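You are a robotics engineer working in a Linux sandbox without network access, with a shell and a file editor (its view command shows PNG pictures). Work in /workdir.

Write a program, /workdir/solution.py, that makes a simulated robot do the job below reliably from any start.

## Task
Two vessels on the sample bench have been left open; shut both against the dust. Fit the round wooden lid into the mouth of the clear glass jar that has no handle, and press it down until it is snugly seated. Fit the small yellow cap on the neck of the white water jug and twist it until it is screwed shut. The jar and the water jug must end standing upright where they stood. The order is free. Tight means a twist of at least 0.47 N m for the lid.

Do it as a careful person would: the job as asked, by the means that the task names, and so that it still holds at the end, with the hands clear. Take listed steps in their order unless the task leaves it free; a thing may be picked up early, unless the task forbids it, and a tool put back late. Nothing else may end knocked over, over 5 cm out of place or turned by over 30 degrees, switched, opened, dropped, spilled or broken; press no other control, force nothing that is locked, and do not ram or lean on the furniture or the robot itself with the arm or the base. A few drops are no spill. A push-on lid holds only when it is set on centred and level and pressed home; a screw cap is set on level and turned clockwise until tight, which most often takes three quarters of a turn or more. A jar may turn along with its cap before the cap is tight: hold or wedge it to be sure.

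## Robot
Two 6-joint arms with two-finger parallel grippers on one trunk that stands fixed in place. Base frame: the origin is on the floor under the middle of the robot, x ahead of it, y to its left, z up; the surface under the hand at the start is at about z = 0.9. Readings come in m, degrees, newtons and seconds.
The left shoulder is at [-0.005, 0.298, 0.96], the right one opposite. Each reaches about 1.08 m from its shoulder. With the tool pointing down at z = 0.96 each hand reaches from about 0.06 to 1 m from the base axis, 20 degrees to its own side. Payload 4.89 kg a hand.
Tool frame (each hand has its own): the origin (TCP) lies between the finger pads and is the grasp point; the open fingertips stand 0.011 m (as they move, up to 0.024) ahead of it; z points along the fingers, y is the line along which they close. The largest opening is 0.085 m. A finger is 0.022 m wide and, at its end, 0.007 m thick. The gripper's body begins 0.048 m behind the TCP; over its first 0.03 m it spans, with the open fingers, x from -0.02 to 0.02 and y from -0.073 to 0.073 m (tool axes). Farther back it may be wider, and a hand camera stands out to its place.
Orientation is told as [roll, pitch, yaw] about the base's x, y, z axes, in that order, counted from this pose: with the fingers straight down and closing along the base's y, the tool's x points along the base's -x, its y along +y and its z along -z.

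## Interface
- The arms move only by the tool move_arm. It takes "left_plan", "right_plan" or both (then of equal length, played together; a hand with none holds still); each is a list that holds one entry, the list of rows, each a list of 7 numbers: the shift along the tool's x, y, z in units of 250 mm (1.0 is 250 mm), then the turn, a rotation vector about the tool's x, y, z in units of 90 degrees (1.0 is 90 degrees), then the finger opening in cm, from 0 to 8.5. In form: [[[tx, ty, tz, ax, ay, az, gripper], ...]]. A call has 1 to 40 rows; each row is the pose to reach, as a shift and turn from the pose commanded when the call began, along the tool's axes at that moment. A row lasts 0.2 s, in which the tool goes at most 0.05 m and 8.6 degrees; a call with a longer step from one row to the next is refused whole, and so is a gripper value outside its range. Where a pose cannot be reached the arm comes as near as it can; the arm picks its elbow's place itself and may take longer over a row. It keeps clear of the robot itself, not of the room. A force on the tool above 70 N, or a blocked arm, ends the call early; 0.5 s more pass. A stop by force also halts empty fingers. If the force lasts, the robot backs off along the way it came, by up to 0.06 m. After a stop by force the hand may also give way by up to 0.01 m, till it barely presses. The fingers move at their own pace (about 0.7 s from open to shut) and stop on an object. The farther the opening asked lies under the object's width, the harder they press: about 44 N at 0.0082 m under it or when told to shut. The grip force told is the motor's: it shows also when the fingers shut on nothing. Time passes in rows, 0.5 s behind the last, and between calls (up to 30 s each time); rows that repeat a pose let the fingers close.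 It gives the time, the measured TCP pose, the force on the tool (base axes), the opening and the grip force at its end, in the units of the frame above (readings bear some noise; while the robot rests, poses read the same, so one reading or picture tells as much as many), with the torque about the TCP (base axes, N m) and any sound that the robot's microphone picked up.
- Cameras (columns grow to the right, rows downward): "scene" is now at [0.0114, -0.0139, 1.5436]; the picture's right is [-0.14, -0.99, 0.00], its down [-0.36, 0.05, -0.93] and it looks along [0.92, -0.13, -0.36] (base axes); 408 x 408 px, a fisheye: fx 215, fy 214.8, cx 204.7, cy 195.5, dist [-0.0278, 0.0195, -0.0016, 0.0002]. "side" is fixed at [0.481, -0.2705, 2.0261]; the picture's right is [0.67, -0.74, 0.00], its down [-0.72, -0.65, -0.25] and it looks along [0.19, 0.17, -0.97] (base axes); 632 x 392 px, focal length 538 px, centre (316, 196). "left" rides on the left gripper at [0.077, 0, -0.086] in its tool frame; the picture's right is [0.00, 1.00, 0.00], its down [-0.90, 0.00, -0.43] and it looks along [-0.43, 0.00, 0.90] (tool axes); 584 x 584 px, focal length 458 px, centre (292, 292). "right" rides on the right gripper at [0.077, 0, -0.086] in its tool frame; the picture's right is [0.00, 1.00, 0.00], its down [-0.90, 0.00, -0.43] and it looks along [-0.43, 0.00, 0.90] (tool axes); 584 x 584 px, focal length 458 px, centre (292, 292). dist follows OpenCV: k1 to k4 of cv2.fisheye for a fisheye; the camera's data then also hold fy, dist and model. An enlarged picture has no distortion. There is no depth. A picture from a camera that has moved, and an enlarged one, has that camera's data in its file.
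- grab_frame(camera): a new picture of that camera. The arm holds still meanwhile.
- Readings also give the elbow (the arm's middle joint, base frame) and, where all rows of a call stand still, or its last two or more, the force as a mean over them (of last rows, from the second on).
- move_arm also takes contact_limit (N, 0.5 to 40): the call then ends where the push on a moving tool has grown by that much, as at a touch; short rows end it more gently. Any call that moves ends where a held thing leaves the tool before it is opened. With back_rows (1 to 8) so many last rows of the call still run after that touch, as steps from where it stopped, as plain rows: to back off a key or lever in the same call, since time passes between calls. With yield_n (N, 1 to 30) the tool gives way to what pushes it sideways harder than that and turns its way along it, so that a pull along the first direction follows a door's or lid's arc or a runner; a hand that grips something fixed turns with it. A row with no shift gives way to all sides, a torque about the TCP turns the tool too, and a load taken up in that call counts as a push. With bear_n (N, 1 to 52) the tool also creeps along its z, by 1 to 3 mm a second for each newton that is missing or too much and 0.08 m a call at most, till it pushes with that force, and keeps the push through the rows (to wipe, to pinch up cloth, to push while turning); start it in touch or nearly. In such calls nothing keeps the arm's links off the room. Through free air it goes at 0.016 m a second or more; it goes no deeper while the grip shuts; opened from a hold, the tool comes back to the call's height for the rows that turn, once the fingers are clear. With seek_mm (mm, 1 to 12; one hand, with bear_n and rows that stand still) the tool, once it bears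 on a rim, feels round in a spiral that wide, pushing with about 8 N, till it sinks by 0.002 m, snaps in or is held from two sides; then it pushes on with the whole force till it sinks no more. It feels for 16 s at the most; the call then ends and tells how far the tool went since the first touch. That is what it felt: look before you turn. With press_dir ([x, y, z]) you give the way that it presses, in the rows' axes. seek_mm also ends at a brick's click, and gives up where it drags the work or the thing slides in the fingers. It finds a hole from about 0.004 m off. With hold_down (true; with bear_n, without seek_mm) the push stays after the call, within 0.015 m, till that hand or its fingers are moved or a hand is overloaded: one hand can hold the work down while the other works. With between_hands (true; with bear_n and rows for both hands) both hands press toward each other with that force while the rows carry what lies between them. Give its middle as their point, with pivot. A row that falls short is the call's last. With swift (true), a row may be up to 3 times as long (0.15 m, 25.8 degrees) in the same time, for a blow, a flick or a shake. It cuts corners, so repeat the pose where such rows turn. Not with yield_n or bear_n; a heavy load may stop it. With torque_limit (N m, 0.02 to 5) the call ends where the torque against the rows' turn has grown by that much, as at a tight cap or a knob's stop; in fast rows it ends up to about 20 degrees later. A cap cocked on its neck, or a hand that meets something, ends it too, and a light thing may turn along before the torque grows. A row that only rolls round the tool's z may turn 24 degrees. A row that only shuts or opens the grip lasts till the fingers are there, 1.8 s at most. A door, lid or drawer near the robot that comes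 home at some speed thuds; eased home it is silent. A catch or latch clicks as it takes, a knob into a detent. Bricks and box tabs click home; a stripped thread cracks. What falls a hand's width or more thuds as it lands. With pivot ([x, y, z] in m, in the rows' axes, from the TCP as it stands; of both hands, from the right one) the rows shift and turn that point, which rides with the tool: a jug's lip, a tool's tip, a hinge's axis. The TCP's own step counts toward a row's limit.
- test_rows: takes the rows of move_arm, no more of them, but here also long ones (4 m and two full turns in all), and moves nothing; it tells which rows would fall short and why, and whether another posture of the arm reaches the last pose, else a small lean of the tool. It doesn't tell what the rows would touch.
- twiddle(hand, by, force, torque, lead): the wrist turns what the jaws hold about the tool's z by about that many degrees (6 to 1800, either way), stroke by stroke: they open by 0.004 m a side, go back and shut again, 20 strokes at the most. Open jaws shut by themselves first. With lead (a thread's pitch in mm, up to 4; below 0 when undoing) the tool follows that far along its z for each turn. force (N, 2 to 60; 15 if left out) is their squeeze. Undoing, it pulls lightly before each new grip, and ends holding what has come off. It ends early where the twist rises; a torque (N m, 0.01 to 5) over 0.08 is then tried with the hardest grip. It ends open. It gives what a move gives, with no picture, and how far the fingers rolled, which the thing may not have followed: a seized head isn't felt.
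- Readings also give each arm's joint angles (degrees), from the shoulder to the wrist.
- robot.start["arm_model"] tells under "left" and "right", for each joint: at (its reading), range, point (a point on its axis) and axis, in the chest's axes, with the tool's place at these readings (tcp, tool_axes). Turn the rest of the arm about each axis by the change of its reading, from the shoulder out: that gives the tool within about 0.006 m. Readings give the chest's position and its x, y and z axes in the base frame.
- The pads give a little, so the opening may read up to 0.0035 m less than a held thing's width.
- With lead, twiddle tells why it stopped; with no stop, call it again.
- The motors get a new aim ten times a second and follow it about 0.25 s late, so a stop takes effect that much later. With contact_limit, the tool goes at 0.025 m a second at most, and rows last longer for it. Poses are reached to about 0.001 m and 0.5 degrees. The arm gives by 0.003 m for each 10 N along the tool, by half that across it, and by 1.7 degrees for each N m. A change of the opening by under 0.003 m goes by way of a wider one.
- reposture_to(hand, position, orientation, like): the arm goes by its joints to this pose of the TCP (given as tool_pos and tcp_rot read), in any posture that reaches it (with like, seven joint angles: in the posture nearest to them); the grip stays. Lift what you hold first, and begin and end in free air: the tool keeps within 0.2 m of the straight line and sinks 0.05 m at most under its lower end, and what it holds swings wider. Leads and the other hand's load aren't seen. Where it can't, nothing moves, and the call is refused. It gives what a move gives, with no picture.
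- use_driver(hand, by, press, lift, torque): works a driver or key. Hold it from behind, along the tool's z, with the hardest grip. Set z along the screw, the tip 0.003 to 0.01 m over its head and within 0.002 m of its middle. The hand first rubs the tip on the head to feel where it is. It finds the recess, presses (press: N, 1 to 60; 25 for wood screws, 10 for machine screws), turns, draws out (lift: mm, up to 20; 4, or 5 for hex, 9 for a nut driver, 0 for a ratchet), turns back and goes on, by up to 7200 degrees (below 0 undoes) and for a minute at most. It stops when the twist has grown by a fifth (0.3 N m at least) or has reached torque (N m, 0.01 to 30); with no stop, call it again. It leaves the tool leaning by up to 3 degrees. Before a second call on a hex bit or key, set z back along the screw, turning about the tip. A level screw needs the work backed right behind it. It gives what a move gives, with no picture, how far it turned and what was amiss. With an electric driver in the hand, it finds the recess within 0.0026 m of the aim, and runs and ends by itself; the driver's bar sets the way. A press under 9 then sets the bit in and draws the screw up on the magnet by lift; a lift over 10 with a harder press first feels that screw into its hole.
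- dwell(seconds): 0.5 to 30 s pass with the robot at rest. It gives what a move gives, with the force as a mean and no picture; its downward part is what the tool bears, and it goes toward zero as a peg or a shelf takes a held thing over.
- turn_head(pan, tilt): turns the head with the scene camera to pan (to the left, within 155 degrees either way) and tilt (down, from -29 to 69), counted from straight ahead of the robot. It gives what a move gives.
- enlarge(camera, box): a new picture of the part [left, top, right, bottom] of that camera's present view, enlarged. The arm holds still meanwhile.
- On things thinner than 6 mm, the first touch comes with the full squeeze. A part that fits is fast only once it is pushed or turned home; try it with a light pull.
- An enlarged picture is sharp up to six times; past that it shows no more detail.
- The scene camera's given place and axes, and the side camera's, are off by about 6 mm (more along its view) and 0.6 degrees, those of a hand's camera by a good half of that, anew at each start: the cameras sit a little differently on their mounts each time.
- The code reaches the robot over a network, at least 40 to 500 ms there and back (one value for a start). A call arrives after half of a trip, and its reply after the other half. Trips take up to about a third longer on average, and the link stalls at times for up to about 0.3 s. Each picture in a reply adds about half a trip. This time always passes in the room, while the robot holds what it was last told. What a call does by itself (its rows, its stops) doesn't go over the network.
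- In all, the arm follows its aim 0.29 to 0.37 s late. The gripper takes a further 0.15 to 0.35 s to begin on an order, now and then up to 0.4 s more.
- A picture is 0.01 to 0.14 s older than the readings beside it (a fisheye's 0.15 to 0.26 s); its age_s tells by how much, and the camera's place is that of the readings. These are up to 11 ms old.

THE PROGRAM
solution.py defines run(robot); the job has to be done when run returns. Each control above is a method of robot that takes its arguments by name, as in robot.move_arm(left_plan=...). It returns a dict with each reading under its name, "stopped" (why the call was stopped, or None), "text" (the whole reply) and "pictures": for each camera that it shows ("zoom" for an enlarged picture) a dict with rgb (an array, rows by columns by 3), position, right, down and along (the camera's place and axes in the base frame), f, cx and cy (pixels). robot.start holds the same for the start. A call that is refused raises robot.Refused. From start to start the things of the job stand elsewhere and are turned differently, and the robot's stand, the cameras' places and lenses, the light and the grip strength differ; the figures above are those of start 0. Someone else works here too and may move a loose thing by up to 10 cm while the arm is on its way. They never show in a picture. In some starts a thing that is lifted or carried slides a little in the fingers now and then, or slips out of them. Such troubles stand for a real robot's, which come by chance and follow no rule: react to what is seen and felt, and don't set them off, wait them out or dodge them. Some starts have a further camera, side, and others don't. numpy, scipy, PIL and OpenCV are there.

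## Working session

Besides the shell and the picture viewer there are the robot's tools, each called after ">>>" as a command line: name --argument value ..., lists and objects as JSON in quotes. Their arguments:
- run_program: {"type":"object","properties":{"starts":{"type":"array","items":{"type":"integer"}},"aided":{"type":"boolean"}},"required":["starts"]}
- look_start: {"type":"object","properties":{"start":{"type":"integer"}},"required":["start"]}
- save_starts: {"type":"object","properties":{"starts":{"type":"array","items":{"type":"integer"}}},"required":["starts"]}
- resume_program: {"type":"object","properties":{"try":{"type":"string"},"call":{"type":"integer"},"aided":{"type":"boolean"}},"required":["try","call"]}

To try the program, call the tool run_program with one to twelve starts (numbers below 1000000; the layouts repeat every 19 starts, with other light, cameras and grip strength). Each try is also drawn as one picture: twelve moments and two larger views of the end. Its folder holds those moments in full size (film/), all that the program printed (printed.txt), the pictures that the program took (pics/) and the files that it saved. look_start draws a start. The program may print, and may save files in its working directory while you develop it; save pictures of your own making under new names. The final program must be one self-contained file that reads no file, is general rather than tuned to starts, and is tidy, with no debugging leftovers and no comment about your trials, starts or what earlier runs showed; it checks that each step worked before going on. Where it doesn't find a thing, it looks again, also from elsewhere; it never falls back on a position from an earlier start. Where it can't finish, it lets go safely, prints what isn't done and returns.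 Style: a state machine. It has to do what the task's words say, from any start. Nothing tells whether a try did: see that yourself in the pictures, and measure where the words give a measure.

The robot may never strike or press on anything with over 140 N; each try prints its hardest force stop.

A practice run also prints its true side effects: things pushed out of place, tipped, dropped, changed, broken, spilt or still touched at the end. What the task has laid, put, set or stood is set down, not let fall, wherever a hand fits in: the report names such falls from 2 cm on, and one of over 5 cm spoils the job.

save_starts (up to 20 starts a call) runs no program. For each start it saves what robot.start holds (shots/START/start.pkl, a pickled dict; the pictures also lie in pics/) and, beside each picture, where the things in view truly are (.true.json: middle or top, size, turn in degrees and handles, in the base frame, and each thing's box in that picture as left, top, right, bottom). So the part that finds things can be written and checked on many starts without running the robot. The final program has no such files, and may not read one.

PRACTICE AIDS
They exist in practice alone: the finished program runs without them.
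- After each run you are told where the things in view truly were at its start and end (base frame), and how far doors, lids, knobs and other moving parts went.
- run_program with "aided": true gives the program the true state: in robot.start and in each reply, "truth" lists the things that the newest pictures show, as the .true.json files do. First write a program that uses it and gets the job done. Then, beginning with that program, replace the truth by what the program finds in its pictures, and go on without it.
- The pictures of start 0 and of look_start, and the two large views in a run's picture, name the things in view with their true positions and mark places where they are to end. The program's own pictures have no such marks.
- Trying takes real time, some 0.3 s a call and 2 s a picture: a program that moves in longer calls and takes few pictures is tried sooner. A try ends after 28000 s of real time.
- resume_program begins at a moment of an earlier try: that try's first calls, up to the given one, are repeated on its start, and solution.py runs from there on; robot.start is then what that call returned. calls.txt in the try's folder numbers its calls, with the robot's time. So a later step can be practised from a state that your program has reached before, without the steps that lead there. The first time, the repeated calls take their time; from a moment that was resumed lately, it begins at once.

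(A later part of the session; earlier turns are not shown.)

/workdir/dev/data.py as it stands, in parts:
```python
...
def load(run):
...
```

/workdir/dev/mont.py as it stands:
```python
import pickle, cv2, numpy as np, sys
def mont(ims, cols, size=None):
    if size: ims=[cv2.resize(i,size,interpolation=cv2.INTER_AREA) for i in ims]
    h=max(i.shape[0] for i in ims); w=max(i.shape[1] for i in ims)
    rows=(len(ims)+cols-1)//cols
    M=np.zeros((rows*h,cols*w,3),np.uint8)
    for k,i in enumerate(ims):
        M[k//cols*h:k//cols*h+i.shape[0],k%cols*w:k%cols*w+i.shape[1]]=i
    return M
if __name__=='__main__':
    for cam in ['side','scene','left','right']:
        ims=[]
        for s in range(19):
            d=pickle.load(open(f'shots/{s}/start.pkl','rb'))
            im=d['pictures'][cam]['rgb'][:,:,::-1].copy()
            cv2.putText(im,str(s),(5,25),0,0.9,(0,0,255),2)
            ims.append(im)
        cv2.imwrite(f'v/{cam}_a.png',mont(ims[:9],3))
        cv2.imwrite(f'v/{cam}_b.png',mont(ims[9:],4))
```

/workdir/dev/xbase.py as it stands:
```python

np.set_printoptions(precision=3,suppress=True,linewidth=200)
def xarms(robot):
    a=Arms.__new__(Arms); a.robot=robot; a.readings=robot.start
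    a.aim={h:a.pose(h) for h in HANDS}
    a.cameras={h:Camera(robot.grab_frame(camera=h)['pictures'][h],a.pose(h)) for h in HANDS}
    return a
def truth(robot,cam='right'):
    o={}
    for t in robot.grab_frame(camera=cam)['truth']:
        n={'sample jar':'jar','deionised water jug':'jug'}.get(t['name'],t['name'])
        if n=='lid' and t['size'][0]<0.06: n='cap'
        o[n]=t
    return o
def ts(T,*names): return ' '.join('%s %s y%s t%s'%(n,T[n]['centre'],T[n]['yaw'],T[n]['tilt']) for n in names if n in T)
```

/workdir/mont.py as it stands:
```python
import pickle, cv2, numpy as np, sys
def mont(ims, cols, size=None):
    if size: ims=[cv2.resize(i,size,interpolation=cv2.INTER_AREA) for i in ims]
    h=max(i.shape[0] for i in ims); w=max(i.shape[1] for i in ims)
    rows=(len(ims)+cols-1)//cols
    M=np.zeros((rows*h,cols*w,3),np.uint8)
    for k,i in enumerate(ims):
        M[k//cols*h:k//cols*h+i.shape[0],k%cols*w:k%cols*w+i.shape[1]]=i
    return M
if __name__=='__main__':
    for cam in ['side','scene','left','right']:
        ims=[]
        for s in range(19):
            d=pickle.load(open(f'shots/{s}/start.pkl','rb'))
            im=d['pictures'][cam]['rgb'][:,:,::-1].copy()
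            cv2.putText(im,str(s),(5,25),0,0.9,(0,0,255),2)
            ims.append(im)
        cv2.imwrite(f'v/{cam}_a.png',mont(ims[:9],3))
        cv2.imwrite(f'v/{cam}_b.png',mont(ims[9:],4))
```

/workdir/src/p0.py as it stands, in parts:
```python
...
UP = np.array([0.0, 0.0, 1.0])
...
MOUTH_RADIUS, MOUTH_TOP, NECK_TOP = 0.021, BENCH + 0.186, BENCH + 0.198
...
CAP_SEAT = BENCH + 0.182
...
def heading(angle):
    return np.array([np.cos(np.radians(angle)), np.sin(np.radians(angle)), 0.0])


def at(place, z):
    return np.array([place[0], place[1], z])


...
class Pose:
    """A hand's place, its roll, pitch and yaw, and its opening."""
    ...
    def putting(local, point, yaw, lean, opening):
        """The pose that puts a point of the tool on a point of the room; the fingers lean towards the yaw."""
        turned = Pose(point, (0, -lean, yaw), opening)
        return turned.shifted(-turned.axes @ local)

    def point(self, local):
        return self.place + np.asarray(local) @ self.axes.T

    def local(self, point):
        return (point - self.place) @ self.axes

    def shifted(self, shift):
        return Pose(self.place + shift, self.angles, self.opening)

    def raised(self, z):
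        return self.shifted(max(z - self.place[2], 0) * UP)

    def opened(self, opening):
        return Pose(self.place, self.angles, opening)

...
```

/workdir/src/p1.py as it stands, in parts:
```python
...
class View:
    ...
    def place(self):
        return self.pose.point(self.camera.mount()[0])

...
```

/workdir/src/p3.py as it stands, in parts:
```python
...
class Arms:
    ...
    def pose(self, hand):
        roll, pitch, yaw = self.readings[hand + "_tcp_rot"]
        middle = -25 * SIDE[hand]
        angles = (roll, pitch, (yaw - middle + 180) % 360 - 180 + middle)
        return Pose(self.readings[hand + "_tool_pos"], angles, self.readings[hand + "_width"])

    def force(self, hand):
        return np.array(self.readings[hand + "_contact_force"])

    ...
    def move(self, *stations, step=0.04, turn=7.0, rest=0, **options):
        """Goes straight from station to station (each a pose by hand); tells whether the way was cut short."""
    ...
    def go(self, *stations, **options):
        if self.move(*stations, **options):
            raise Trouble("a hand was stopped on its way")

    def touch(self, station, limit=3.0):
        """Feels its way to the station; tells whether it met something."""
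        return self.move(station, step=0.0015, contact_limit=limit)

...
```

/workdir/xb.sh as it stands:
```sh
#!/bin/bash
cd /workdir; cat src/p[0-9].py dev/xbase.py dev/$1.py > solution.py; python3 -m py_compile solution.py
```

```bash
cd /workdir; python3 - <<'E'
import pickle
s=pickle.load(open('/workdir/shots/0/start.pkl','rb'))
for h in ('left','right'):
    print(s['arm_model'][h]['at'],s['arm_model'][h]['range'])
E
grep -n "168\|wrist\|range" dev/e*.py dev/c*.py dev/lib0.py | head -20; cut -c1-230 runs/017_start2/log.txt | head -150
```

```text
[28.05, -6.12, 0.0, 78.43, 72.31, 90.0, 28.05] [[-170.0, 170.0], [-95.0, 112.0], [0.0, 0.0], [2.0, 164.0], [-66.0, 273.0], [-170.0, 170.0], [-175.0, 175.0]]
[8.89, -11.07, 0.0, 78.65, 67.58, 90.0, 8.89] [[-170.0, 170.0], [-95.0, 112.0], [0.0, 0.0], [2.0, 164.0], [-66.0, 273.0], [-170.0, 170.0], [-175.0, 175.0]]
dev/e11.py:6:    for k in range(3): b.go(right=(p,R,6),extra=1); e('still')
dev/e11.py:7:    for k in range(4): p=p+[0.001,0,0]; b.go(right=(p,R,6)); e('+1mm x')
dev/e11.py:8:    for k in range(4): p=p-[0,0,0.01]; b.go(right=(p,R,6)); e('-10mm z')
dev/e11.py:9:    for k in range(3): p=p+[0,0,0.01]; b.go(right=(p,R,6),extra=2); e('+10mm z')
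dev/e11.py:10:    for k in range(3): p=p-[0,0,0.01]; b.go(right=(p,R,6),contact_limit=3); e('-10mm z guarded')
dev/e11.py:11:    for k in range(4): R=rpy(0,-25,7-3*k); b.go(right=(p,R,6),extra=2); e('turn')
dev/e5.py:20:    for k in range(7):
dev/e6.py:20:    for k in range(12):
dev/e7.py:29:        for k in range(1,n+1):
dev/e7.py:34:    for k in range(3):
dev/e7.py:44:    for k in range(8):
dev/e8.py:16:    for k in range(8):
dev/e9.py:25:        for k in range(ly): step(55,-4,k==ly-1)
dev/e9.py:27:        for k in range(11):
dev/c4.py:4:    P=c+0.001*box(range(-k,k+1),range(-k,k+1),(0,))[:,:2]
dev/c5.py:17:zs=np.arange(1.078,1.092,0.002); rs=np.arange(0.018,0.0225,0.0005)
dev/c7.py:10:    c={yaw:j.room.ease({'right':around_cap(P['cap'],BENCH,yaw,20,CAP_OPENING)},['cap']) for yaw in range(-100,160,10)}
dev/c8.py:8:            ok=[y for y in range(-90,91,5) if Arm(hand,Pose.putting(lowest_edge(0.032,lean),at(c,top+0.012),b+y,lean,0.032)).reaches]
dev/c9.py:8:    for axis in list(range(-25,45,5))+list(range(150,215,5)):
dev/c9.py:15:            wrist=p.point((0,0,-0.242)); off=wrist-Arm.shoulder(h); sw=Arm.bearing(h,wrist)+SIDE[h]*np.degrees(np.arcsin(min(0.134/np.hypot(*off[:2]),1)))
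== survey #0
  #1 t2 L [0.4195, 0.1403, 1.2706] [0.1, -7.9, 0.0] F[0.4, 0.0, 0.7] T[0.01, -0.01, 0.04] w0.0851 g0.0 R [0.5397, -0.2203, 1.2806] [0.1, -13.7, 0.1] F[-1.0, 0.3, 0.4] T[0.0, 0.0, -0.02] w0.085 g0.1 
  #2 look left jar [0.533, 0.007, 0.982] y80.0 t0 jug [0.821, -0.095, 0.999] y-164.0 t0 cap [0.54, -0.15, 0.911] y90.0 t0 lid [0.58, 0.21, 0.913] y90.0 t0
  #3 look right jar [0.533, 0.007, 0.982] y80.0 t0 jug [0.821, -0.095, 0.999] y-164.0 t0 cap [0.54, -0.15, 0.911] y90.0 t0 lid [0.58, 0.21, 0.913] y90.0 t0
  #4 t5 L [0.5402, 0.1494, 1.2694] [-0.2, 20.2, 54.9] F[0.4, 0.7, 0.0] T[0.05, 0.01, 0.0] w0.0851 g0.0 R [0.5701, -0.2199, 1.2802] [0.1, 14.9, -55.1] F[0.7, -0.1, -0.2] T[0.04, 0.01, 0.02] w0.085 g0.0 
  #5 look left jar [0.533, 0.007, 0.982] y80.0 t0 jug [0.821, -0.095, 0.999] y-164.0 t0 lid [0.58, 0.21, 0.913] y90.0 t0 cap [0.54, -0.15, 0.911] y90.0 t0
  #6 look right jar [0.533, 0.007, 0.982] y80.0 t0 jug [0.821, -0.095, 0.999] y-164.0 t0 lid [0.58, 0.21, 0.913] y90.0 t0 cap [0.54, -0.15, 0.911] y90.0 t0
  #7 t11 L [0.5305, 0.2803, 1.2694] [0.0, -0.1, -75.0] F[-0.9, 0.6, -0.8] T[0.03, 0.0, 0.0] w0.0851 g0.1 R [0.6002, -0.3098, 1.2698] [0.0, -0.1, 74.9] F[0.1, -0.4, -0.2] T[0.02, 0.02, -0.03] w0.085 g0.0 
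  #8 look left jar [0.533, 0.007, 0.982] y80.0 t0 jug [0.821, -0.095, 0.999] y-164.0 t0 lid [0.58, 0.21, 0.913] y90.0 t0 cap [0.54, -0.15, 0.911] y90.0 t0
  #9 look right jar [0.533, 0.007, 0.982] y80.0 t0 jug [0.821, -0.095, 0.999] y-164.0 t0 lid [0.58, 0.21, 0.913] y90.0 t0 cap [0.54, -0.15, 0.911] y90.0 t0
   search shade 0.900 [0.533  0.0056] 0.72
   search shade 0.900 [ 0.5743 -0.2937] 0.69
   search lid_colour 0.908 [0.5793 0.21  ] 0.63
   search yellow 0.900 [ 0.54 -0.15] 0.51
  #10 t24 L [0.3594, 0.3599, 1.2402] [-0.1, 0.0, 0.3] F[0.3, 0.5, 1.1] T[0.0, 0.02, 0.01] w0.0851 g0.0 
  #11 t28 R [0.7508, -0.0957, 1.2435] [-0.1, -10.1, -6.1] F[-0.7, -0.3, 0.0] T[0.0, 0.0, 0.03] w0.085 g0.1 
  #12 look right jar [0.533, 0.007, 0.982] y80.0 t0 jug [0.821, -0.095, 0.999] y-164.0 t0 cap [0.54, -0.15, 0.911] y90.0 t0 lid [0.58, 0.21, 0.913] y90.0 t0
  #13 t30 R [0.7673, -0.1313, 1.2431] [-0.3, -10.0, 53.7] F[0.3, 0.0, 0.7] T[-0.02, -0.01, -0.04] w0.085 g0.0 
  #14 look right jar [0.533, 0.007, 0.982] y80.0 t0 jug [0.821, -0.095, 0.999] y-164.0 t0 cap [0.54, -0.15, 0.911] y90.0 t0 lid [0.58, 0.21, 0.913] y90.0 t0
   search hollow 1.086 [ 0.8194 -0.095 ] 0.91
== reach_for_lid #14
  #15 t37 L [0.6125, 0.2363, 1.1616] [-0.3, -10.6, -151.2] F[0.5, 0.0, -0.4] T[0.0, -0.04, -0.01] w0.05 g0.1 R [0.5418, 0.1627, 1.1614] [-0.1, -11.9, 14.7] F[-0.5, 0.3, 1.1] T[-0.03, -0.03, 0.01] w0.0504 g0.1 
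  #16 t38 L [0.645, 0.2206, 1.1513] [-0.2, -12.0, -170.2] F[0.2, 0.2, -0.2] T[0.01, 0.02, -0.02] w0.05 g0.1 R [0.5139, 0.1991, 1.1509] [-0.1, -11.9, 10.0] F[0.3, 0.0, 0.5] T[0.02, -0.01, -0.01] w0.0504 g0.1 
  #17 look left jar [0.533, 0.007, 0.982] y80.0 t0 jug [0.821, -0.095, 0.999] y-164.0 t0 lid [0.58, 0.21, 0.913] y90.0 t0 cap [0.54, -0.15, 0.911] y90.0 t0
  #18 look right jar [0.533, 0.007, 0.982] y80.0 t0 jug [0.821, -0.095, 0.999] y-164.0 t0 lid [0.58, 0.21, 0.913] y90.0 t0 cap [0.54, -0.15, 0.911] y90.0 t0
   search lid_colour 0.908 [0.58 0.21] 0.60
   spot lid moved 0.6 err [-0.2  0.1]
== grasp_lid #18
  #19 t45 L [0.6453, 0.2221, 0.9954] [-0.2, -12.0, -170.0] F[-0.2, -0.3, 0.3] T[0.02, -0.01, 0.01] w0.05 g0.1 R [0.5138, 0.1993, 0.9964] [-0.1, -11.9, 10.0] F[-0.8, 0.2, -0.7] T[-0.02, -0.01, 0.0] w0.0504 g0.0 
  #20 look left jar [0.533, 0.007, 0.982] y80.0 t0 jug [0.821, -0.095, 0.999] y-164.0 t0 lid [0.58, 0.21, 0.913] y90.0 t0 cap [0.54, -0.15, 0.911] y90.0 t0
  #21 look right jar [0.533, 0.007, 0.982] y80.0 t0 jug [0.821, -0.095, 0.999] y-164.0 t0 lid [0.58, 0.21, 0.913] y90.0 t0 cap [0.54, -0.15, 0.911] y90.0 t0
   search lid_colour 0.908 [0.5821 0.2093] 0.34

TROUBLE the lid was not seen near its place
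== let_go #21
  #22 t48 L [0.6444, 0.2219, 1.1703] [-0.2, -11.8, -170.1] F[-0.6, 0.5, -0.3] T[0.03, -0.01, 0.01] w0.05 g0.1 R [0.5143, 0.1987, 1.1695] [-0.1, -11.9, 10.0] F[-0.7, 0.6, -0.7] T[0.01, -0.02, 0.0] w0.0504 g0.0 
== survey #22
  #23 t53 L [0.4289, 0.1435, 1.2657] [-0.2, -8.3, -6.4] F[-0.5, -0.6, 0.8] T[0.01, -0.02, 0.0] w0.0851 g0.0 R [0.5385, -0.2041, 1.2746] [0.2, -14.0, 0.4] F[-0.4, 0.6, 0.2] T[-0.04, -0.02, 0.0] w0.0852 g0.0 
  #24 t54 L [0.4205, 0.1405, 1.2701] [-0.2, -8.3, -0.1] F[-0.1, 0.2, -0.4] T[0.0, -0.01, -0.03] w0.0851 g0.0 R [0.5403, -0.2206, 1.2788] [0.1, -14.0, -0.1] F[0.0, -0.2, -0.6] T[0.0, -0.03, -0.01] w0.0852 g0.0 
  #25 look left jar [0.533, 0.007, 0.982] y80.0 t0 jug [0.821, -0.095, 0.999] y-164.0 t0 cap [0.54, -0.15, 0.911] y90.0 t0 lid [0.58, 0.21, 0.913] y90.0 t0
  #26 look right jar [0.533, 0.007, 0.982] y80.0 t0 jug [0.821, -0.095, 0.999] y-164.0 t0 cap [0.54, -0.15, 0.911] y90.0 t0 lid [0.58, 0.21, 0.913] y90.0 t0
  #27 t58 L [0.5393, 0.1504, 1.2701] [0.1, 20.3, 55.1] F[0.1, 0.1, -0.4] T[-0.01, 0.01, 0.02] w0.0851 g0.1 R [0.5699, -0.2209, 1.2794] [0.1, 15.3, -54.9] F[-0.5, -0.6, 0.3] T[-0.03, 0.02, -0.01] w0.0852 g0.0 
  #28 look left jar [0.533, 0.007, 0.982] y80.0 t0 jug [0.821, -0.095, 0.999] y-164.0 t0 lid [0.58, 0.21, 0.913] y90.0 t0 cap [0.54, -0.15, 0.911] y90.0 t0
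  #29 look right jar [0.533, 0.007, 0.982] y80.0 t0 jug [0.821, -0.095, 0.999] y-164.0 t0 lid [0.58, 0.21, 0.913] y90.0 t0 cap [0.54, -0.15, 0.911] y90.0 t0
  #30 t63 L [0.5305, 0.2796, 1.2699] [-0.3, 0.0, -74.9] F[0.8, -0.3, -0.7] T[0.0, 0.01, -0.01] w0.0851 g0.0 R [0.5995, -0.3101, 1.2697] [-0.1, 0.0, 75.2] F[0.2, 0.4, -0.6] T[0.02, -0.03, -0.01] w0.0852 g0.1 
  #31 look left jar [0.533, 0.007, 0.982] y80.0 t0 jug [0.821, -0.095, 0.999] y-164.0 t0 lid [0.58, 0.21, 0.913] y90.0 t0 cap [0.54, -0.15, 0.911] y90.0 t0
  #32 look right jar [0.533, 0.007, 0.982] y80.0 t0 jug [0.821, -0.095, 0.999] y-164.0 t0 lid [0.58, 0.21, 0.913] y90.0 t0 cap [0.54, -0.15, 0.911] y90.0 t0
   search shade 0.900 [0.533  0.0056] 0.76
   search shade 0.900 [ 0.575  -0.2936] 0.66
   search lid_colour 0.908 [0.58 0.21] 0.62
   search yellow 0.900 [ 0.5407 -0.1507] 0.50
  #33 t72 L [0.3595, 0.3599, 1.2398] [0.2, 0.0, 0.2] F[0.4, -1.6, 1.0] T[0.02, 0.03, 0.02] w0.0851 g0.0 
  #34 t76 R [0.7516, -0.0965, 1.2428] [0.2, -10.0, -6.5] F[-0.6, -0.1, 0.3] T[0.01, 0.01, 0.04] w0.0852 g0.0 
  #35 look right jar [0.533, 0.007, 0.982] y80.0 t0 jug [0.821, -0.095, 0.999] y-164.0 t0 cap [0.54, -0.15, 0.911] y90.0 t0 lid [0.58, 0.21, 0.913] y90.0 t0
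  #36 t79 R [0.7682, -0.1309, 1.2431] [-0.3, -9.9, 53.4] F[0.0, -0.7, 1.1] T[0.0, -0.02, -0.01] w0.0852 g0.1 
  #37 look right jar [0.533, 0.007, 0.982] y80.0 t0 jug [0.821, -0.095, 0.999] y-164.0 t0 cap [0.54, -0.15, 0.911] y90.0 t0 lid [0.58, 0.21, 0.913] y90.0 t0
   search hollow 1.086 [ 0.8193 -0.095 ] 0.90
== reach_for_lid #37
  #38 t85 L [0.6131, 0.2363, 1.1604] [-0.2, -10.6, -151.3] F[0.7, 0.0, 1.1] T[-0.03, 0.01, 0.0] w0.0506 g0.1 R [0.5426, 0.1619, 1.1623] [0.0, -11.5, 15.1] F[-0.1, 0.9, 0.2] T[-0.03, 0.01, 0.0] w0.0504 g0.0 
  #39 t86 L [0.6452, 0.2206, 1.1516] [0.0, -11.9, -170.2] F[-0.3, 0.0, 0.0] T[-0.01, 0.05, -0.03] w0.0506 g0.0 R [0.5139, 0.1984, 1.1516] [0.0, -11.8, 10.1] F[0.4, 0.2, 0.2] T[-0.02, 0.03, 0.0] w0.0504 g0.1 
  #40 look left jar [0.533, 0.007, 0.982] y80.0 t0 jug [0.821, -0.095, 0.999] y-164.0 t0 lid [0.58, 0.21, 0.913] y90.0 t0 cap [0.54, -0.15, 0.911] y90.0 t0
  #41 look right jar [0.533, 0.007, 0.982] y80.0 t0 jug [0.821, -0.095, 0.999] y-164.0 t0 lid [0.58, 0.21, 0.913] y90.0 t0 cap [0.54, -0.15, 0.911] y90.0 t0
   search lid_colour 0.908 [0.58 0.21] 0.58
   spot lid moved 0.1 err [-0.4  0.1]
== grasp_lid #41
  #42 t94 L [0.6455, 0.2218, 0.9958] [0.0, -11.9, -170.0] F[-1.2, 0.6, 0.0] T[0.02, 0.01, 0.02] w0.0506 g0.1 R [0.5137, 0.1984, 0.996] [0.0, -11.8, 10.1] F[-0.5, -0.3, -0.7] T[-0.04, -0.01, 0.01] w0.0504 g0.1 
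  #43 look left jar [0.533, 0.007, 0.982] y80.0 t0 jug [0.821, -0.095, 0.999] y-164.0 t0 lid [0.58, 0.21, 0.913] y90.0 t0 cap [0.54, -0.15, 0.911] y90.0 t0
  #44 look right jar [0.533, 0.007, 0.982] y80.0 t0 jug [0.821, -0.095, 0.999] y-164.0 t0 lid [0.58, 0.21, 0.913] y90.0 t0 cap [0.54, -0.15, 0.911] y90.0 t0
   search lid_colour 0.908 [0.5814 0.21  ] 0.34

TROUBLE the lid was not seen near its place
== let_go #44
  #45 t96 L [0.6449, 0.2217, 1.1709] [0.0, -11.8, -170.0] F[-0.7, 0.0, 0.2] T[0.01, 0.01, -0.02] w0.0506 g0.0 R [0.5145, 0.1983, 1.1699] [0.1, -12.0, 10.1] F[-0.1, 0.5, -1.0] T[0.02, 0.01, -0.04] w0.0504 g0.0 
== survey #45
  #46 t102 L [0.4293, 0.1432, 1.2656] [-0.2, -7.9, -6.8] F[-1.0, 0.7, 0.5] T[-0.02, 0.0, 0.01] w0.0851 g0.0 R [0.5373, -0.2035, 1.2755] [0.2, -13.9, 0.4] F[-0.3, 0.4, -0.6] T[0.01, -0.01, -0.02] w0.0854 g0.1 
  #47 t102 L [0.421, 0.1398, 1.2701] [-0.2, -7.9, -0.1] F[0.4, 0.2, 0.6] T[0.01, 0.0, -0.03] w0.0851 g0.1 R [0.5389, -0.2211, 1.2799] [0.2, -13.9, -0.1] F[-0.2, 0.2, 0.2] T[-0.02, -0.01, -0.01] w0.0854 g0.0 
  #48 look left jar [0.533, 0.007, 0.982] y80.0 t0 jug [0.821, -0.095, 0.999] y-164.0 t0 cap [0.54, -0.15, 0.911] y90.0 t0 lid [0.58, 0.21, 0.913] y90.0 t0
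  #49 look right jar [0.533, 0.007, 0.982] y80.0 t0 jug [0.821, -0.095, 0.999] y-164.0 t0 cap [0.54, -0.15, 0.911] y90.0 t0 lid [0.58, 0.21, 0.913] y90.0 t0
  #50 t106 L [0.54, 0.151, 1.2702] [0.1, 20.0, 55.1] F[-0.2, -0.1, -0.1] T[0.04, -0.01, 0.0] w0.0851 g0.0 R [0.5692, -0.2198, 1.2802] [0.0, 14.9, -54.9] F[-0.6, 0.2, 0.1] T[0.02, 0.0, 0.01] w0.0854 g0.1 
  #51 look left jar [0.533, 0.007, 0.982] y80.0 t0 jug [0.821, -0.095, 0.999] y-164.0 t0 lid [0.58, 0.21, 0.913] y90.0 t0 cap [0.54, -0.15, 0.911] y90.0 t0
  #52 look right jar [0.533, 0.007, 0.982] y80.0 t0 jug [0.821, -0.095, 0.999] y-164.0 t0 lid [0.58, 0.21, 0.913] y90.0 t0 cap [0.54, -0.15, 0.911] y90.0 t0
  #53 t112 L [0.53, 0.2798, 1.2691] [0.2, -0.1, -74.9] F[-0.1, -0.3, 0.2] T[-0.04, 0.02, -0.06] w0.0851 g0.0 R [0.5999, -0.3106, 1.2705] [-0.2, 0.0, 75.0] F[-0.3, 0.4, -0.7] T[-0.01, 0.03, 0.01] w0.0854 g0.1 
  #54 look left jar [0.533, 0.007, 0.982] y80.0 t0 jug [0.821, -0.095, 0.999] y-164.0 t0 lid [0.58, 0.21, 0.913] y90.0 t0 cap [0.54, -0.15, 0.911] y90.0 t0
  #55 look right jar [0.533, 0.007, 0.982] y80.0 t0 jug [0.821, -0.095, 0.999] y-164.0 t0 lid [0.58, 0.21, 0.913] y90.0 t0 cap [0.54, -0.15, 0.911] y90.0 t0
   search shade 0.900 [0.533  0.0056] 0.76
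   search shade 0.900 [ 0.5743 -0.2936] 0.67
   search lid_colour 0.908 [0.5793 0.21  ] 0.62
   search yellow 0.900 [ 0.54   -0.1507] 0.49
  #56 t120 L [0.3595, 0.36, 1.2403] [0.0, 0.0, 0.1] F[0.5, -0.1, -0.8] T[0.0, 0.01, 0.0] w0.0851 g0.2 
  #57 t124 R [0.766, -0.0733, 1.2394] [-0.1, -15.0, -5.8] F[-0.4, 0.1, -0.3] T[-0.01, 0.01, -0.02] w0.0854 g0.1 
  #58 look right jar [0.533, 0.007, 0.982] y80.0 t0 jug [0.821, -0.095, 0.999] y-164.0 t0 cap [0.54, -0.15, 0.911] y90.0 t0 lid [0.58, 0.21, 0.913] y90.0 t0
  #59 t126 R [0.789, -0.1235, 1.2392] [-0.1, -14.9, 53.9] F[-0.5, 0.7, -0.3] T[0.04, 0.0, -0.03] w0.0854 g0.0 
  #60 look right jar [0.533, 0.007, 0.982] y80.0 t0 jug [0.821, -0.095, 0.999] y-164.0 t0 cap [0.54, -0.15, 0.911] y90.0 t0 lid [0.58, 0.21, 0.913] y90.0 t0
   search hollow 1.086 [ 0.8193 -0.095 ] 0.91
== reach_for_lid #60
  #61 t132 L [0.6125, 0.2369, 1.1601] [-0.2, -10.7, -151.4] F[0.1, 0.0, -0.1] T[-0.01, 0.01, -0.02] w0.0504 g0.0 R [0.5445, 0.163, 1.1607] [0.0, -12.4, 15.0] F[0.2, -0.2, 0.0] T[0.0, -0.02, -0.03] w0.05 g0.1 
  #62 t134 L [0.6451, 0.2211, 1.1509] [0.0, -12.1, -170.3] F[0.4, 1.0, 0.6] T[0.0, 0.02, -0.02] w0.0504 g0.0 R [0.5135, 0.1981, 1.1508] [0.0, -11.9, 9.9] F[-0.8, -0.4, -0.8] T[-0.01, -0.02, -0.02] w0.05 g0.1 
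  #63 look left jar [0.533, 0.007, 0.982] y80.0 t0 jug [0.821, -0.095, 0.999] y-164.0 t0 lid [0.58, 0.21, 0.913] y90.0 t0 cap [0.54, -0.15, 0.911] y90.0 t0
  #64 look right jar [0.533, 0.007, 0.982] y80.0 t0 jug [0.821, -0.095, 0.999] y-164.0 t0 lid [0.58, 0.21, 0.913] y90.0 t0 cap [0.54, -0.15, 0.911] y90.0 t0
   search lid_colour 0.908 [0.58 0.21] 0.56
   spot lid moved 0.4 err [-0.8 -0.4]
== grasp_lid #64
  #65 t141 L [0.6443, 0.2207, 0.9944] [0.1, -12.1, -170.2] F[-0.7, -0.2, -1.2] T[0.0, -0.01, -0.01] w0.0504 g0.1 R [0.5143, 0.1985, 0.9958] [0.1, -11.9, 10.0] F[0.3, -0.2, 0.2] T[0.0, 0.01, 0.03] w0.05 g0.1 
  #66 look left jar [0.533, 0.007, 0.982] y80.0 t0 jug [0.821, -0.095, 0.999] y-164.0 t0 lid [0.58, 0.21, 0.913] y90.0 t0 cap [0.54, -0.15, 0.911] y90.0 t0
  #67 look right jar [0.533, 0.007, 0.982] y80.0 t0 jug [0.821, -0.095, 0.999] y-164.0 t0 lid [0.58, 0.21, 0.913] y90.0 t0 cap [0.54, -0.15, 0.911] y90.0 t0
   search lid_colour 0.908 [0.582 0.21 ] 0.35

TROUBLE the lid was not seen near its place
== let_go #67
  #68 t143 L [0.644, 0.2212, 1.1709] [0.1, -12.0, -170.2] F[0.8, -0.7, 0.0] T[-0.01, -0.01, 0.0] w0.0504 g0.1 R [0.5136, 0.1971, 1.1702] [0.1, -11.9, 10.0] F[0.5, -0.7, -0.3] T[0.02, 0.03, 0.04] w0.0504 g0.2 
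== survey #68
  #69 t149 L [0.429, 0.1417, 1.2656] [0.0, -8.1, -6.5] F[0.4, 0.7, -0.1] T[-0.04, 0.03, 0.04] w0.0854 g0.0 R [0.5388, -0.2034, 1.2754] [0.2, -14.0, 0.4] F[-0.2, -0.2, -0.6] T[0.0, 0.01, -0.01] w0.0853 g0.1 
  #70 t150 L [0.42, 0.1392, 1.2704] [0.0, -8.1, 0.4] F[-0.2, -0.1, -0.2] T[0.04, 0.05, 0.0] w0.0854 g0.0 R [0.5402, -0.2196, 1.2788] [0.1, -14.0, 0.0] F[-0.3, 0.0, -1.0] T[0.0, -0.01, -0.01] w0.0853 g0.0 
  #71 look left jar [0.533, 0.007, 0.982] y80.0 t0 jug [0.821, -0.095, 0.999] y-164.0 t0 cap [0.54, -0.15, 0.911] y90.0 t0 lid [0.58, 0.21, 0.913] y90.0 t0
  #72 look right jar [0.533, 0.007, 0.982] y80.0 t0 jug [0.821, -0.095, 0.999] y-164.0 t0 cap [0.54, -0.15, 0.911] y90.0 t0 lid [0.58, 0.21, 0.913] y90.0 t0
  #73 t154 L [0.5412, 0.1495, 1.2692] [0.3, 19.8, 55.4] F[-0.5, 0.3, 0.0] T[0.0, 0.03, -0.02] w0.0854 g0.0 R [0.5702, -0.2203, 1.28] [-0.1, 14.9, -55.1] F[-0.3, 0.5, -0.8] T[-0.01, 0.02, 0.01] w0.0853 g0.1 
  #74 look left jar [0.533, 0.007, 0.982] y80.0 t0 jug [0.821, -0.095, 0.999] y-164.0 t0 lid [0.58, 0.21, 0.913] y90.0 t0 cap [0.54, -0.15, 0.911] y90.0 t0
  #75 look right jar [0.533, 0.007, 0.982] y80.0 t0 jug [0.821, -0.095, 0.999] y-164.0 t0 lid [0.58, 0.21, 0.913] y90.0 t0 cap [0.54, -0.15, 0.911] y90.0 t0
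  #76 t159 L [0.5302, 0.2794, 1.2695] [0.0, 0.1, -75.3] F[-0.3, -0.7, -0.7] T[0.0, -0.01, -0.02] w0.0854 g0.0 R [0.6002, -0.3101, 1.2703] [0.0, 0.0, 75.2] F[0.0, 0.0, 0.0] T[0.02, -0.04, 0.0] w0.0853 g0.0 
  #77 look left jar [0.533, 0.007, 0.982] y80.0 t0 jug [0.821, -0.095, 0.999] y-164.0 t0 lid [0.58, 0.21, 0.913] y90.0 t0 cap [0.54, -0.15, 0.911] y90.0 t0
  #78 look right jar [0.533, 0.007, 0.982] y80.0 t0 jug [0.821, -0.095, 0.999] y-164.0 t0 lid [0.58, 0.21, 0.913] y90.0 t0 cap [0.54, -0.15, 0.911] y90.0 t0
   search shade 0.900 [0.533 0.007] 0.75
   search shade 0.900 [ 0.5743 -0.2936] 0.66
   search lid_colour 0.908 [0.58 0.21] 0.62
   search yellow 0.900 [ 0.54   -0.1513] 0.50
  #79 t167 L [0.361, 0.3602, 1.2395] [-0.1, 0.0, 0.1] F[0.9, 0.7, 0.4] T[-0.06, 0.0, 0.02] w0.0854 g0.0 
  #80 t171 R [0.7661, -0.0747, 1.2404] [0.3, -15.0, -6.2] F[0.2, 0.2, 0.3] T[0.02, -0.03, -0.01] w0.0853 g0.1 
  #81 look right jar [0.533, 0.007, 0.982] y80.0 t0 jug [0.821, -0.095, 0.999] y-164.0 t0 cap [0.54, -0.15, 0.911] y90.0 t0 lid [0.58, 0.21, 0.913] y90.0 t0
  #82 t174 R [0.789, -0.1237, 1.2388] [-0.1, -14.8, 54.3] F[0.6, -0.1, -0.5] T[0.01, 0.01, 0.02] w0.0853 g0.1 
  #83 look right jar [0.533, 0.007, 0.982] y80.0 t0 jug [0.821, -0.095, 0.999] y-164.0 t0 cap [0.54, -0.15, 0.911] y90.0 t0 lid [0.58, 0.21, 0.913] y90.0 t0
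   search hollow 1.086 [ 0.8193 -0.0957] 0.91
== reach_for_lid #83
  #84 t180 L [0.6134, 0.236, 1.1608] [-0.2, -10.9, -151.3] F[-0.9, -0.8, 0.8] T[0.02, 0.03, 0.0] w0.0503 g0.0 R [0.5452, 0.1631, 1.1608] [-0.1, -12.4, 14.8] F[-0.7, -0.1, -0.7] T[0.03, -0.02, 0.05] w0.0498 g0.1 
  #85 t181 L [0.6449, 0.2211, 1.1511] [0.1, -12.1, -170.2] F[0.0, -0.3, -0.4] T[0.0, -0.01, 0.01] w0.0503 g0.0 R [0.5145, 0.1985, 1.1507] [0.0, -11.9, 10.1] F[-0.4, 0.0, 0.4] T[0.02, -0.06, 0.02] w0.0498 g0.1 
  #86 look left jar [0.533, 0.007, 0.982] y80.0 t0 jug [0.821, -0.095, 0.999] y-164.0 t0 lid [0.58, 0.21, 0.913] y90.0 t0 cap [0.54, -0.15, 0.911] y90.0 t0
  #87 look right jar [0.533, 0.007, 0.982] y80.0 t0 jug [0.821, -0.095, 0.999] y-164.0 t0 lid [0.58, 0.21, 0.913] y90.0 t0 cap [0.54, -0.15, 0.911] y90.0 t0
   search lid_colour 0.908 [0.58 0.21] 0.57
   spot lid moved 0.3 err [-0.5 -0.2]
== grasp_lid #87
  #88 t188 L [0.644, 0.2211, 0.9951] [0.1, -12.1, -170.1] F[-0.5, 0.5, 0.7] T[0.01, 0.03, 0.01] w0.0503 g0.1 R [0.515, 0.199, 0.9964] [0.0, -11.9, 10.1] F[-0.2, -0.1, 0.2] T[-0.01, -0.01, 0.01] w0.0498 g0.1 
  #89 look left jar [0.533, 0.007, 0.982] y80.0 t0 jug [0.821, -0.095, 0.999] y-164.0 t0 lid [0.58, 0.21, 0.913] y90.0 t0 cap [0.54, -0.15, 0.911] y90.0 t0
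  #90 look right jar [0.533, 0.007, 0.982] y80.0 t0 jug [0.821, -0.095, 0.999] y-164.0 t0 lid [0.58, 0.21, 0.913] y90.0 t0 cap [0.54, -0.15, 0.911] y90.0 t0
   search lid_colour 0.908 [0.582  0.2099] 0.32

TROUBLE the lid was not seen near its place
== let_go #90
  #91 t191 L [0.6434, 0.2214, 1.1706] [0.1, -12.0, -170.1] F[0.4, 0.0, -0.3] T[0.0, 0.02, 0.0] w0.0503 g0.0 R [0.5145, 0.1991, 1.1691] [0.0, -11.9, 10.1] F[0.6, 0.1, -0.2] T[0.01, 0.03, -0.01] w0.0498 g0.0 
== survey #91
  #92 t196 L [0.43, 0.1423, 1.2652] [-0.1, -8.1, -6.5] F[-0.1, -0.4, 0.8] T[0.0, -0.01, -0.01] w0.0853 g0.1 R [0.5383, -0.2038, 1.2757] [0.5, -14.3, 0.2] F[-0.6, -0.5, -0.3] T[-0.03, 0.01, 0.01] w0.0851 g0.1 
  #93 t197 L [0.4211, 0.1394, 1.2699] [-0.1, -8.1, 0.1] F[0.2, 0.1, 0.5] T[-0.01, 0.0, 0.02] w0.0853 g0.0 R [0.5386, -0.2201, 1.2805] [0.4, -14.3, -0.3] F[-1.2, 0.6, -0.4] T[-0.01, 0.03, 0.0] w0.0851 g0.0 
```

```bash
cd /workdir; grep -n "^==" runs/017_start2/log.txt | tail -22 | tr '\n' ' '; echo; awk '/== reach_for_cap/{f=1} f' runs/017_start2/log.txt | cut -c1-200 | sed 's/jar \[[^]]*\] y[-0-9.]* t[0-9]*//; s/lid \[[^]]*\] y[-0-9.]* t[0-9]*//' | head -48
```

```text
176:== grasp_lid #110 186:== carry_lid #117 188:== hover_lid #118 199:== seat_lid #124 204:== check_lid #128 208:== press_lid #130 223:== reach_for_cap #141 229:== grasp_cap #144 239:== hover_cap #151 252:== set_cap #157 255:== run_cap_down #159 274:== tighten_cap #177 320:== let_go #203 322:== survey #204 387:== let_go #242 388:== survey #242 453:== let_go #280 454:== survey #280 519:== let_go #318 520:== survey #318 585:== let_go #356 586:== retire #356 
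== reach_for_cap #141
  #142 t294 L [0.3599, 0.3592, 1.2401] [-0.3, -0.2, 0.0] F[0.3, 0.4, -0.4] T[-0.02, 0.01, 0.0] w0.0852 g0.0 
  #143 t296 R [0.5508, -0.1452, 1.1883] [-0.1, 10.2, 29.4] F[-0.4, 0.2, -0.8] T[0.04, -0.04, -0.01] w0.0852 g0.0 
  #144 look right  jug [0.821, -0.095, 0.999] y-164.0 t0  cap [0.54, -0.15, 0.911] y90.0 t0
   search yellow 0.900 [ 0.54   -0.1507] 0.81
   spot cap moved 0.3 err [-0.2 -0.6]
== grasp_cap #144
  #145 t300 R [0.5364, -0.1483, 1.1708] [0.0, -20.4, -45.0] F[0.6, -0.6, 0.3] T[0.0, -0.03, -0.01] w0.0645 g0.1 
  #146 t308 R [0.5362, -0.1474, 0.9749] [0.2, -19.9, -45.0] F[0.1, 0.4, -0.1] T[-0.03, 0.03, -0.01] w0.0645 g0.0 
  #147 look right  jug [0.821, -0.095, 0.999] y-164.0 t0 cap [0.54, -0.15, 0.911] y90.0 t0 
   search yellow 0.900 [ 0.5387 -0.15  ] 0.59
   spot cap moved 1.9 err [-1.6  0.7]
  #148 t310 R [0.5348, -0.1463, 0.9519] [0.2, -19.9, -45.0] F[0.4, -0.2, -0.6] T[-0.01, -0.03, 0.02] w0.0645 g0.1 
  #149 t313 R [0.5345, -0.1461, 0.9271] [-0.1, -20.0, -45.1] F[0.2, 0.0, 0.5] T[0.01, -0.01, 0.04] w0.0645 g0.0 
  #150 t315 R [0.5346, -0.146, 0.9263] [-0.1, -20.0, -45.1] F[-0.4, 0.1, -0.1] T[0.02, 0.05, -0.01] w0.0472 g27.0 
  #151 t317 R [0.5355, -0.1452, 1.1698] [-0.2, -19.9, -45.1] F[0.7, -0.2, -0.9] T[0.03, 0.03, 0.02] w0.0472 g26.9 
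== hover_cap #151
  #152 t320 R [0.8165, -0.0977, 1.1686] [-0.4, -20.1, 23.0] F[0.9, -0.1, 0.0] T[-0.03, 0.01, -0.01] w0.0472 g26.5 
  #153 look right  jug [0.821, -0.095, 0.999] y-164.0 t0 cap [0.822, -0.095, 1.153] y157.0 t0 
   search hollow 1.086 [ 0.8193 -0.0957] 0.91
   spot jug moved 0.1 err [-0.1 -0.6]
  #154 t322 R [0.8158, -0.0957, 1.1478] [-0.1, -19.9, 8.0] F[0.4, 0.4, 0.3] T[0.02, 0.02, -0.02] w0.0472 g26.9 
  #155 look right  jug [0.821, -0.095, 0.999] y-164.0 t0 cap [0.822, -0.095, 1.133] y143.0 t0 
   search hollow 1.086 [ 0.8193 -0.0967] 0.88
   spot jug moved 0.7 err [-0.8 -0.7]
  #156 t325 R [0.819, -0.1006, 1.1424] [0.3, -20.1, 77.9] F[-0.2, 0.4, 0.8] T[-0.01, -0.01, -0.04] w0.0472 g27.5 
  #157 look right  jug [0.821, -0.095, 0.999] y-164.0 t0 cap [0.821, -0.094, 1.128] y-147.0 t0 
   search hollow 1.086 [ 0.8223 -0.0957] 0.72
   spot jug moved 1.3 err [ 0.2 -1.5]
== set_cap #157
  #158 t326 R [0.82, -0.1007, 1.1311] [0.2, -20.1, 77.8] F[0.5, -0.6, -0.4] T[-0.01, 0.01, 0.0] w0.0472 g26.2 
  #159 t330 R [0.8197, -0.1009, 1.1087] [0.1, -20.1, 77.9] F[-1.8, 0.7, -0.2] T[-0.05, -0.1, 0.01] w0.0472 g26.5 ['stopped in row 16 (right hand): the force on the tool changed by as much as was asked
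== run_cap_down #159
  #160 t332 R [0.8192, -0.101, 1.1086] [-0.2, -20.2, 78.0] F[-0.1, 0.1, 11.4] T[-0.01, 0.05, 0.04] w0.0472 g26.7 
  #161 t335 R [0.8163, -0.0997, 1.1088] [-0.3, -20.3, 50.8] F[-4.4, -0.6, 12.5] T[0.03, 0.06, 0.04] w0.0472 g26.2 
  #162 t337 R [0.8144, -0.0971, 1.1085] [-0.4, -20.6, 23.2] F[0.8, 2.6, 14.6] T[-0.03, -0.04, 0.07] w0.0472 g27.0 
  #163 t340 R [0.8134, -0.0939, 1.1083] [-0.1, -20.8, -4.4] F[1.1, 3.8, 11.5] T[-0.05, -0.03, 0.06] w0.0472 g26.9 
  #164 t342 R [0.8145, -0.0907, 1.108] [0.0, -20.8, -31.9] F[3.5, 2.8, 14.9] T[-0.32, 0.17, 0.11] w0.0472 g27.1 
  #165 t344 R [0.8149, -0.0907, 1.1081] [-0.3, -20.5, -31.9] F[-2.6, 0.3, 4.0] T[-0.33, 0.12, 0.02] w0.0472 g26.6 
  #166 t345 R [0.8154, -0.091, 1.1082] [-0.8, -20.3, -31.7] F[-0.8, -0.7, 0.5] T[-0.45, 0.31, 0.04] w0.0472 g26.6 
  #167 t347 R [0.816, -0.0907, 1.1079] [-0.1, -20.4, -31.9] F[-0.4, 0.6, 0.1] T[0.0, 0.01, -0.01] w0.0644 g0.0 
  #168 t351 R [0.818, -0.0982, 1.1085] [-0.6, -20.4, 78.0] F[0.0, 0.2, -0.5] T[-0.01, 0.02, -0.01] w0.0644 g0.0 
  #169 t353 R [0.819, -0.0985, 1.1086] [-0.5, -20.5, 78.2] F[3.5, 0.0, 1.9] T[-0.03, 0.0, -0.03] w0.0472 g26.7 
  #170 t355 R [0.8196, -0.0986, 1.1085] [-0.4, -20.6, 78.3] F[2.7, 0.2, 13.2] T[-0.08, 0.26, 0.05] w0.0472 g27.0 
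  #171 t357 R [0.8177, -0.0977, 1.1082] [-0.1, -20.9, 50.7] F[-2.3, -0.7, 12.5] T[0.07, 0.2, 0.01] w0.0472 g26.9 
  #172 t360 R [0.8163, -0.0955, 1.1083] [-0.2, -20.6, 23.2] F[0.5, -2.4, 12.2] T[0.18, 0.04, -0.04] w0.0472 g26.2 
  #173 t362 R [0.8161, -0.0938, 1.1078] [0.1, -20.7, -4.4] F[2.1, -0.9, 13.6] T[-0.02, -0.05, 0.06] w0.0472 g26.9 
  #174 t365 R [0.8169, -0.0917, 1.1075] [0.1, -20.5, -32.0] F[-2.0, -1.9, 13.9] T[0.06, -0.11, 0.02] w0.0466 g26.4 
```

```bash
cd /workdir/dev; python3 - <<'E'
import pickle,cv2,numpy as np
from mont import mont
ims=[]
for run,tags in (('017_start2',['147','153','157']),('017_start0',['97','101'])):
    D={d['tag']:d for d in pickle.load(open('../runs/'+run+'/data.pkl','rb'))}
    for t in tags: ims.append(cv2.imdecode(D[t]['pic']['jpg'],1)[...,::-1].copy())
D=pickle.load(open('../runs/017_start0/data.pkl','rb')); print([(d['tag'],d['state']) for d in D if d['state'] in('hover_cap','grasp_cap')])
D={d['tag']:d for d in D}
cv2.imwrite('../v/a.png',mont(ims,3,None))
E
```

```text
[('62', 'grasp_cap'), ('91', 'grasp_cap'), ('97', 'hover_cap'), ('99', 'hover_cap'), ('101', 'hover_cap'), ('133', 'grasp_cap'), ('139', 'hover_cap'), ('141', 'hover_cap'), ('143', 'hover_cap'), ('175', 'grasp_cap'), ('181', 'hover_cap'), ('183', 'hover_cap'), ('185', 'hover_cap'), ('217', 'grasp_cap'), ('223', 'hover_cap'), ('225', 'hover_cap'), ('227', 'hover_cap')]
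```

View /workdir/v/a.png

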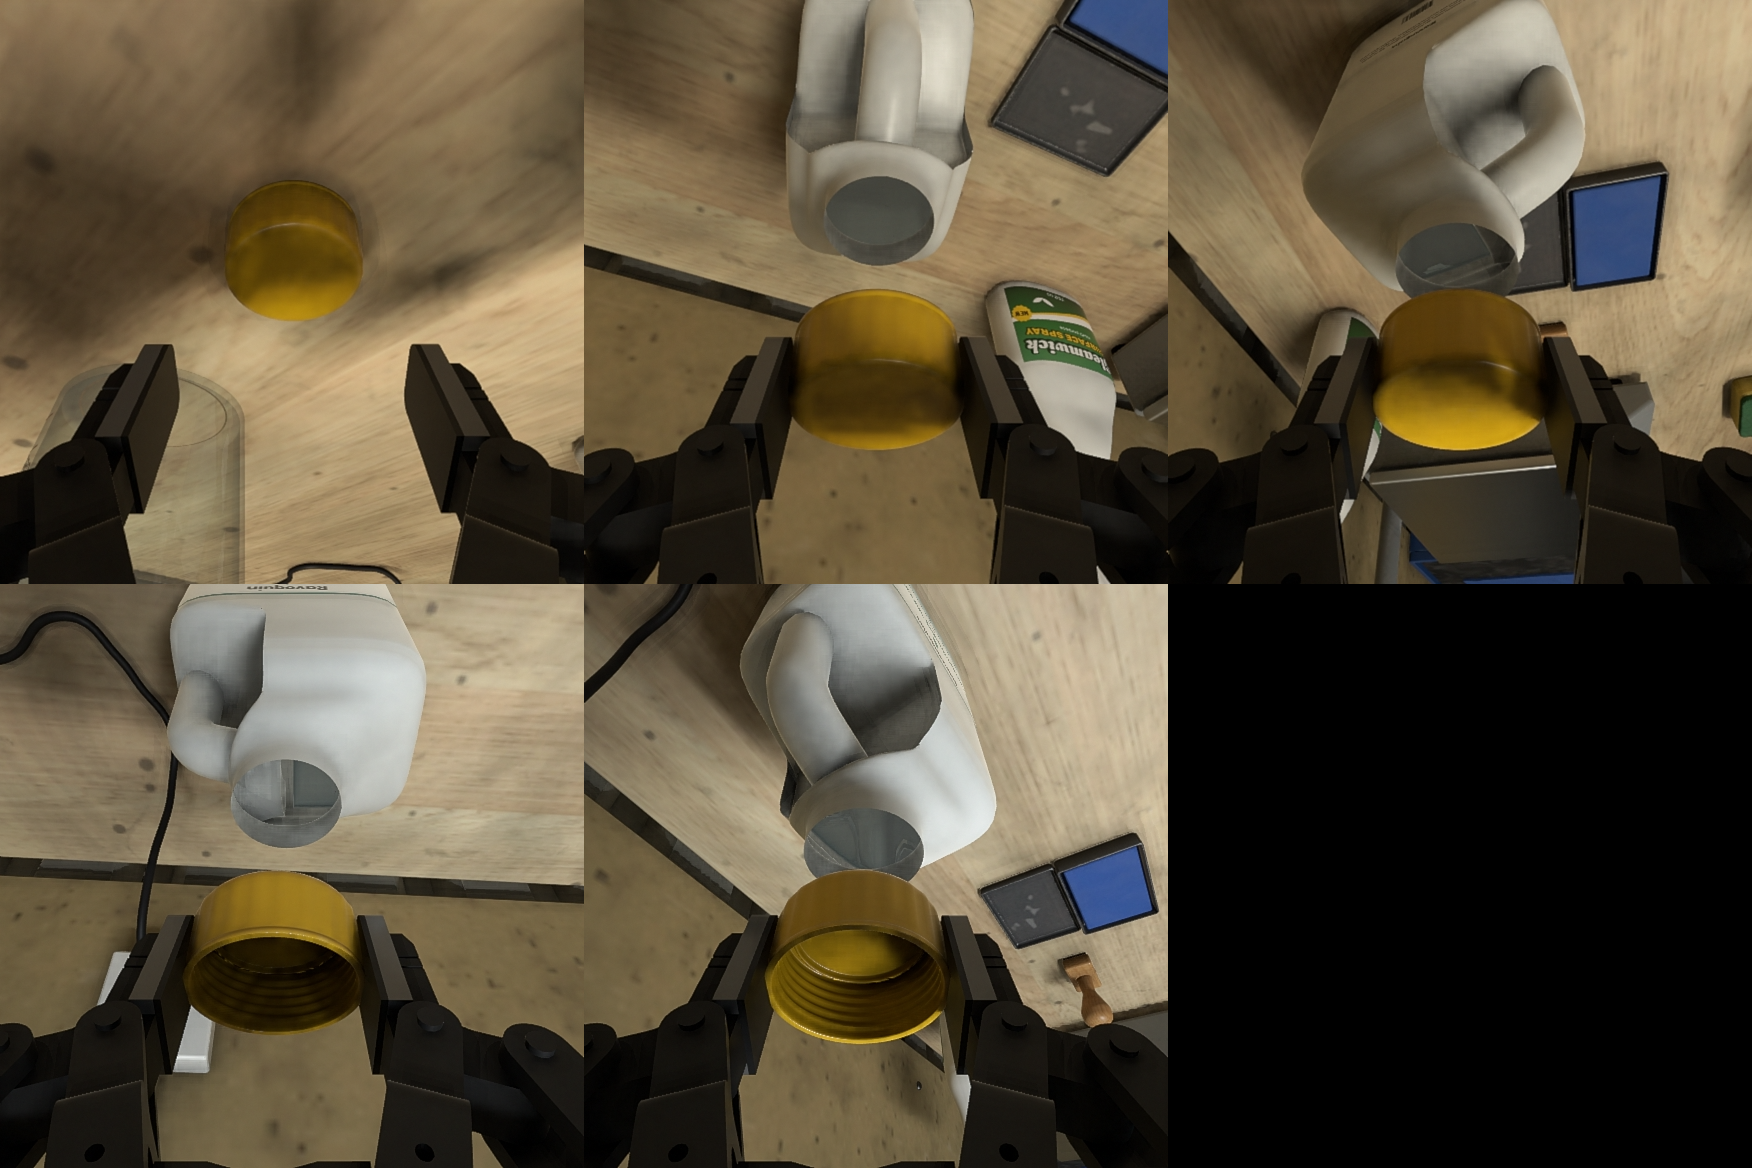

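```bash
cd /workdir; cat > dev/x5.py <<'E'
def tilted(p,pivot,rv):
    R=Rotation.from_rotvec(rv,degrees=True).as_matrix()@(p.axes*[-1,1,-1])
    an=Rotation.from_matrix(R).as_euler('xyz',degrees=True); q=Pose(p.place,an,p.opening)
    return q.shifted(p.point(pivot)-q.point(pivot))
def run(robot):
    a=xarms(robot); a.aim['right']=a.aim['right'].opened(0)
    T=truth(robot); print(ts(T,'cap','jug'))
    piv=a.pose('right').local(np.array(T['cap']['centre'])-0.011*UP)*[1,0,1]; print('piv',piv)
    def trial(off,tilt=0,yaw=30,limit=4):
        T=truth(robot); c=np.array(T['jug']['centre'][:2]); h=heading(yaw); l=heading(yaw+90)
        p=lambda z:{'right':tilted(Pose.putting(piv,at(c,z)+off[0]*h/1000+off[1]*l/1000,yaw,20,0),piv,tilt*l)}
        a.go(p(NECK_TOP+0.012)); a.go(p(NECK_TOP+0.006),rest=2); T0=truth(robot)
        t=a.touch(p(CAP_SEAT-0.008),limit); f=a.force('right'); T1=truth(robot)
        print(off,tilt,'->',t,'foot %.4f'%a.pose('right').point(piv)[2],'F',f,'| before',ts(T0,'cap','jug'),'| after',ts(T1,'cap','jug'))
        a.move({'right':a.aim['right'].raised(a.aim['right'].place[2]+0.03)},step=0.006)
    for off in ((0,0),(2,0),(-2,0),(0,2),(0,-2),(3,0),(0,-3),(-4,0),(0,4),(5.5,0)): trial(off)
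    for t in (4,-4,8,-8): trial((0,0),t)
E
./xb.sh x5
```

```text
(no output)
```

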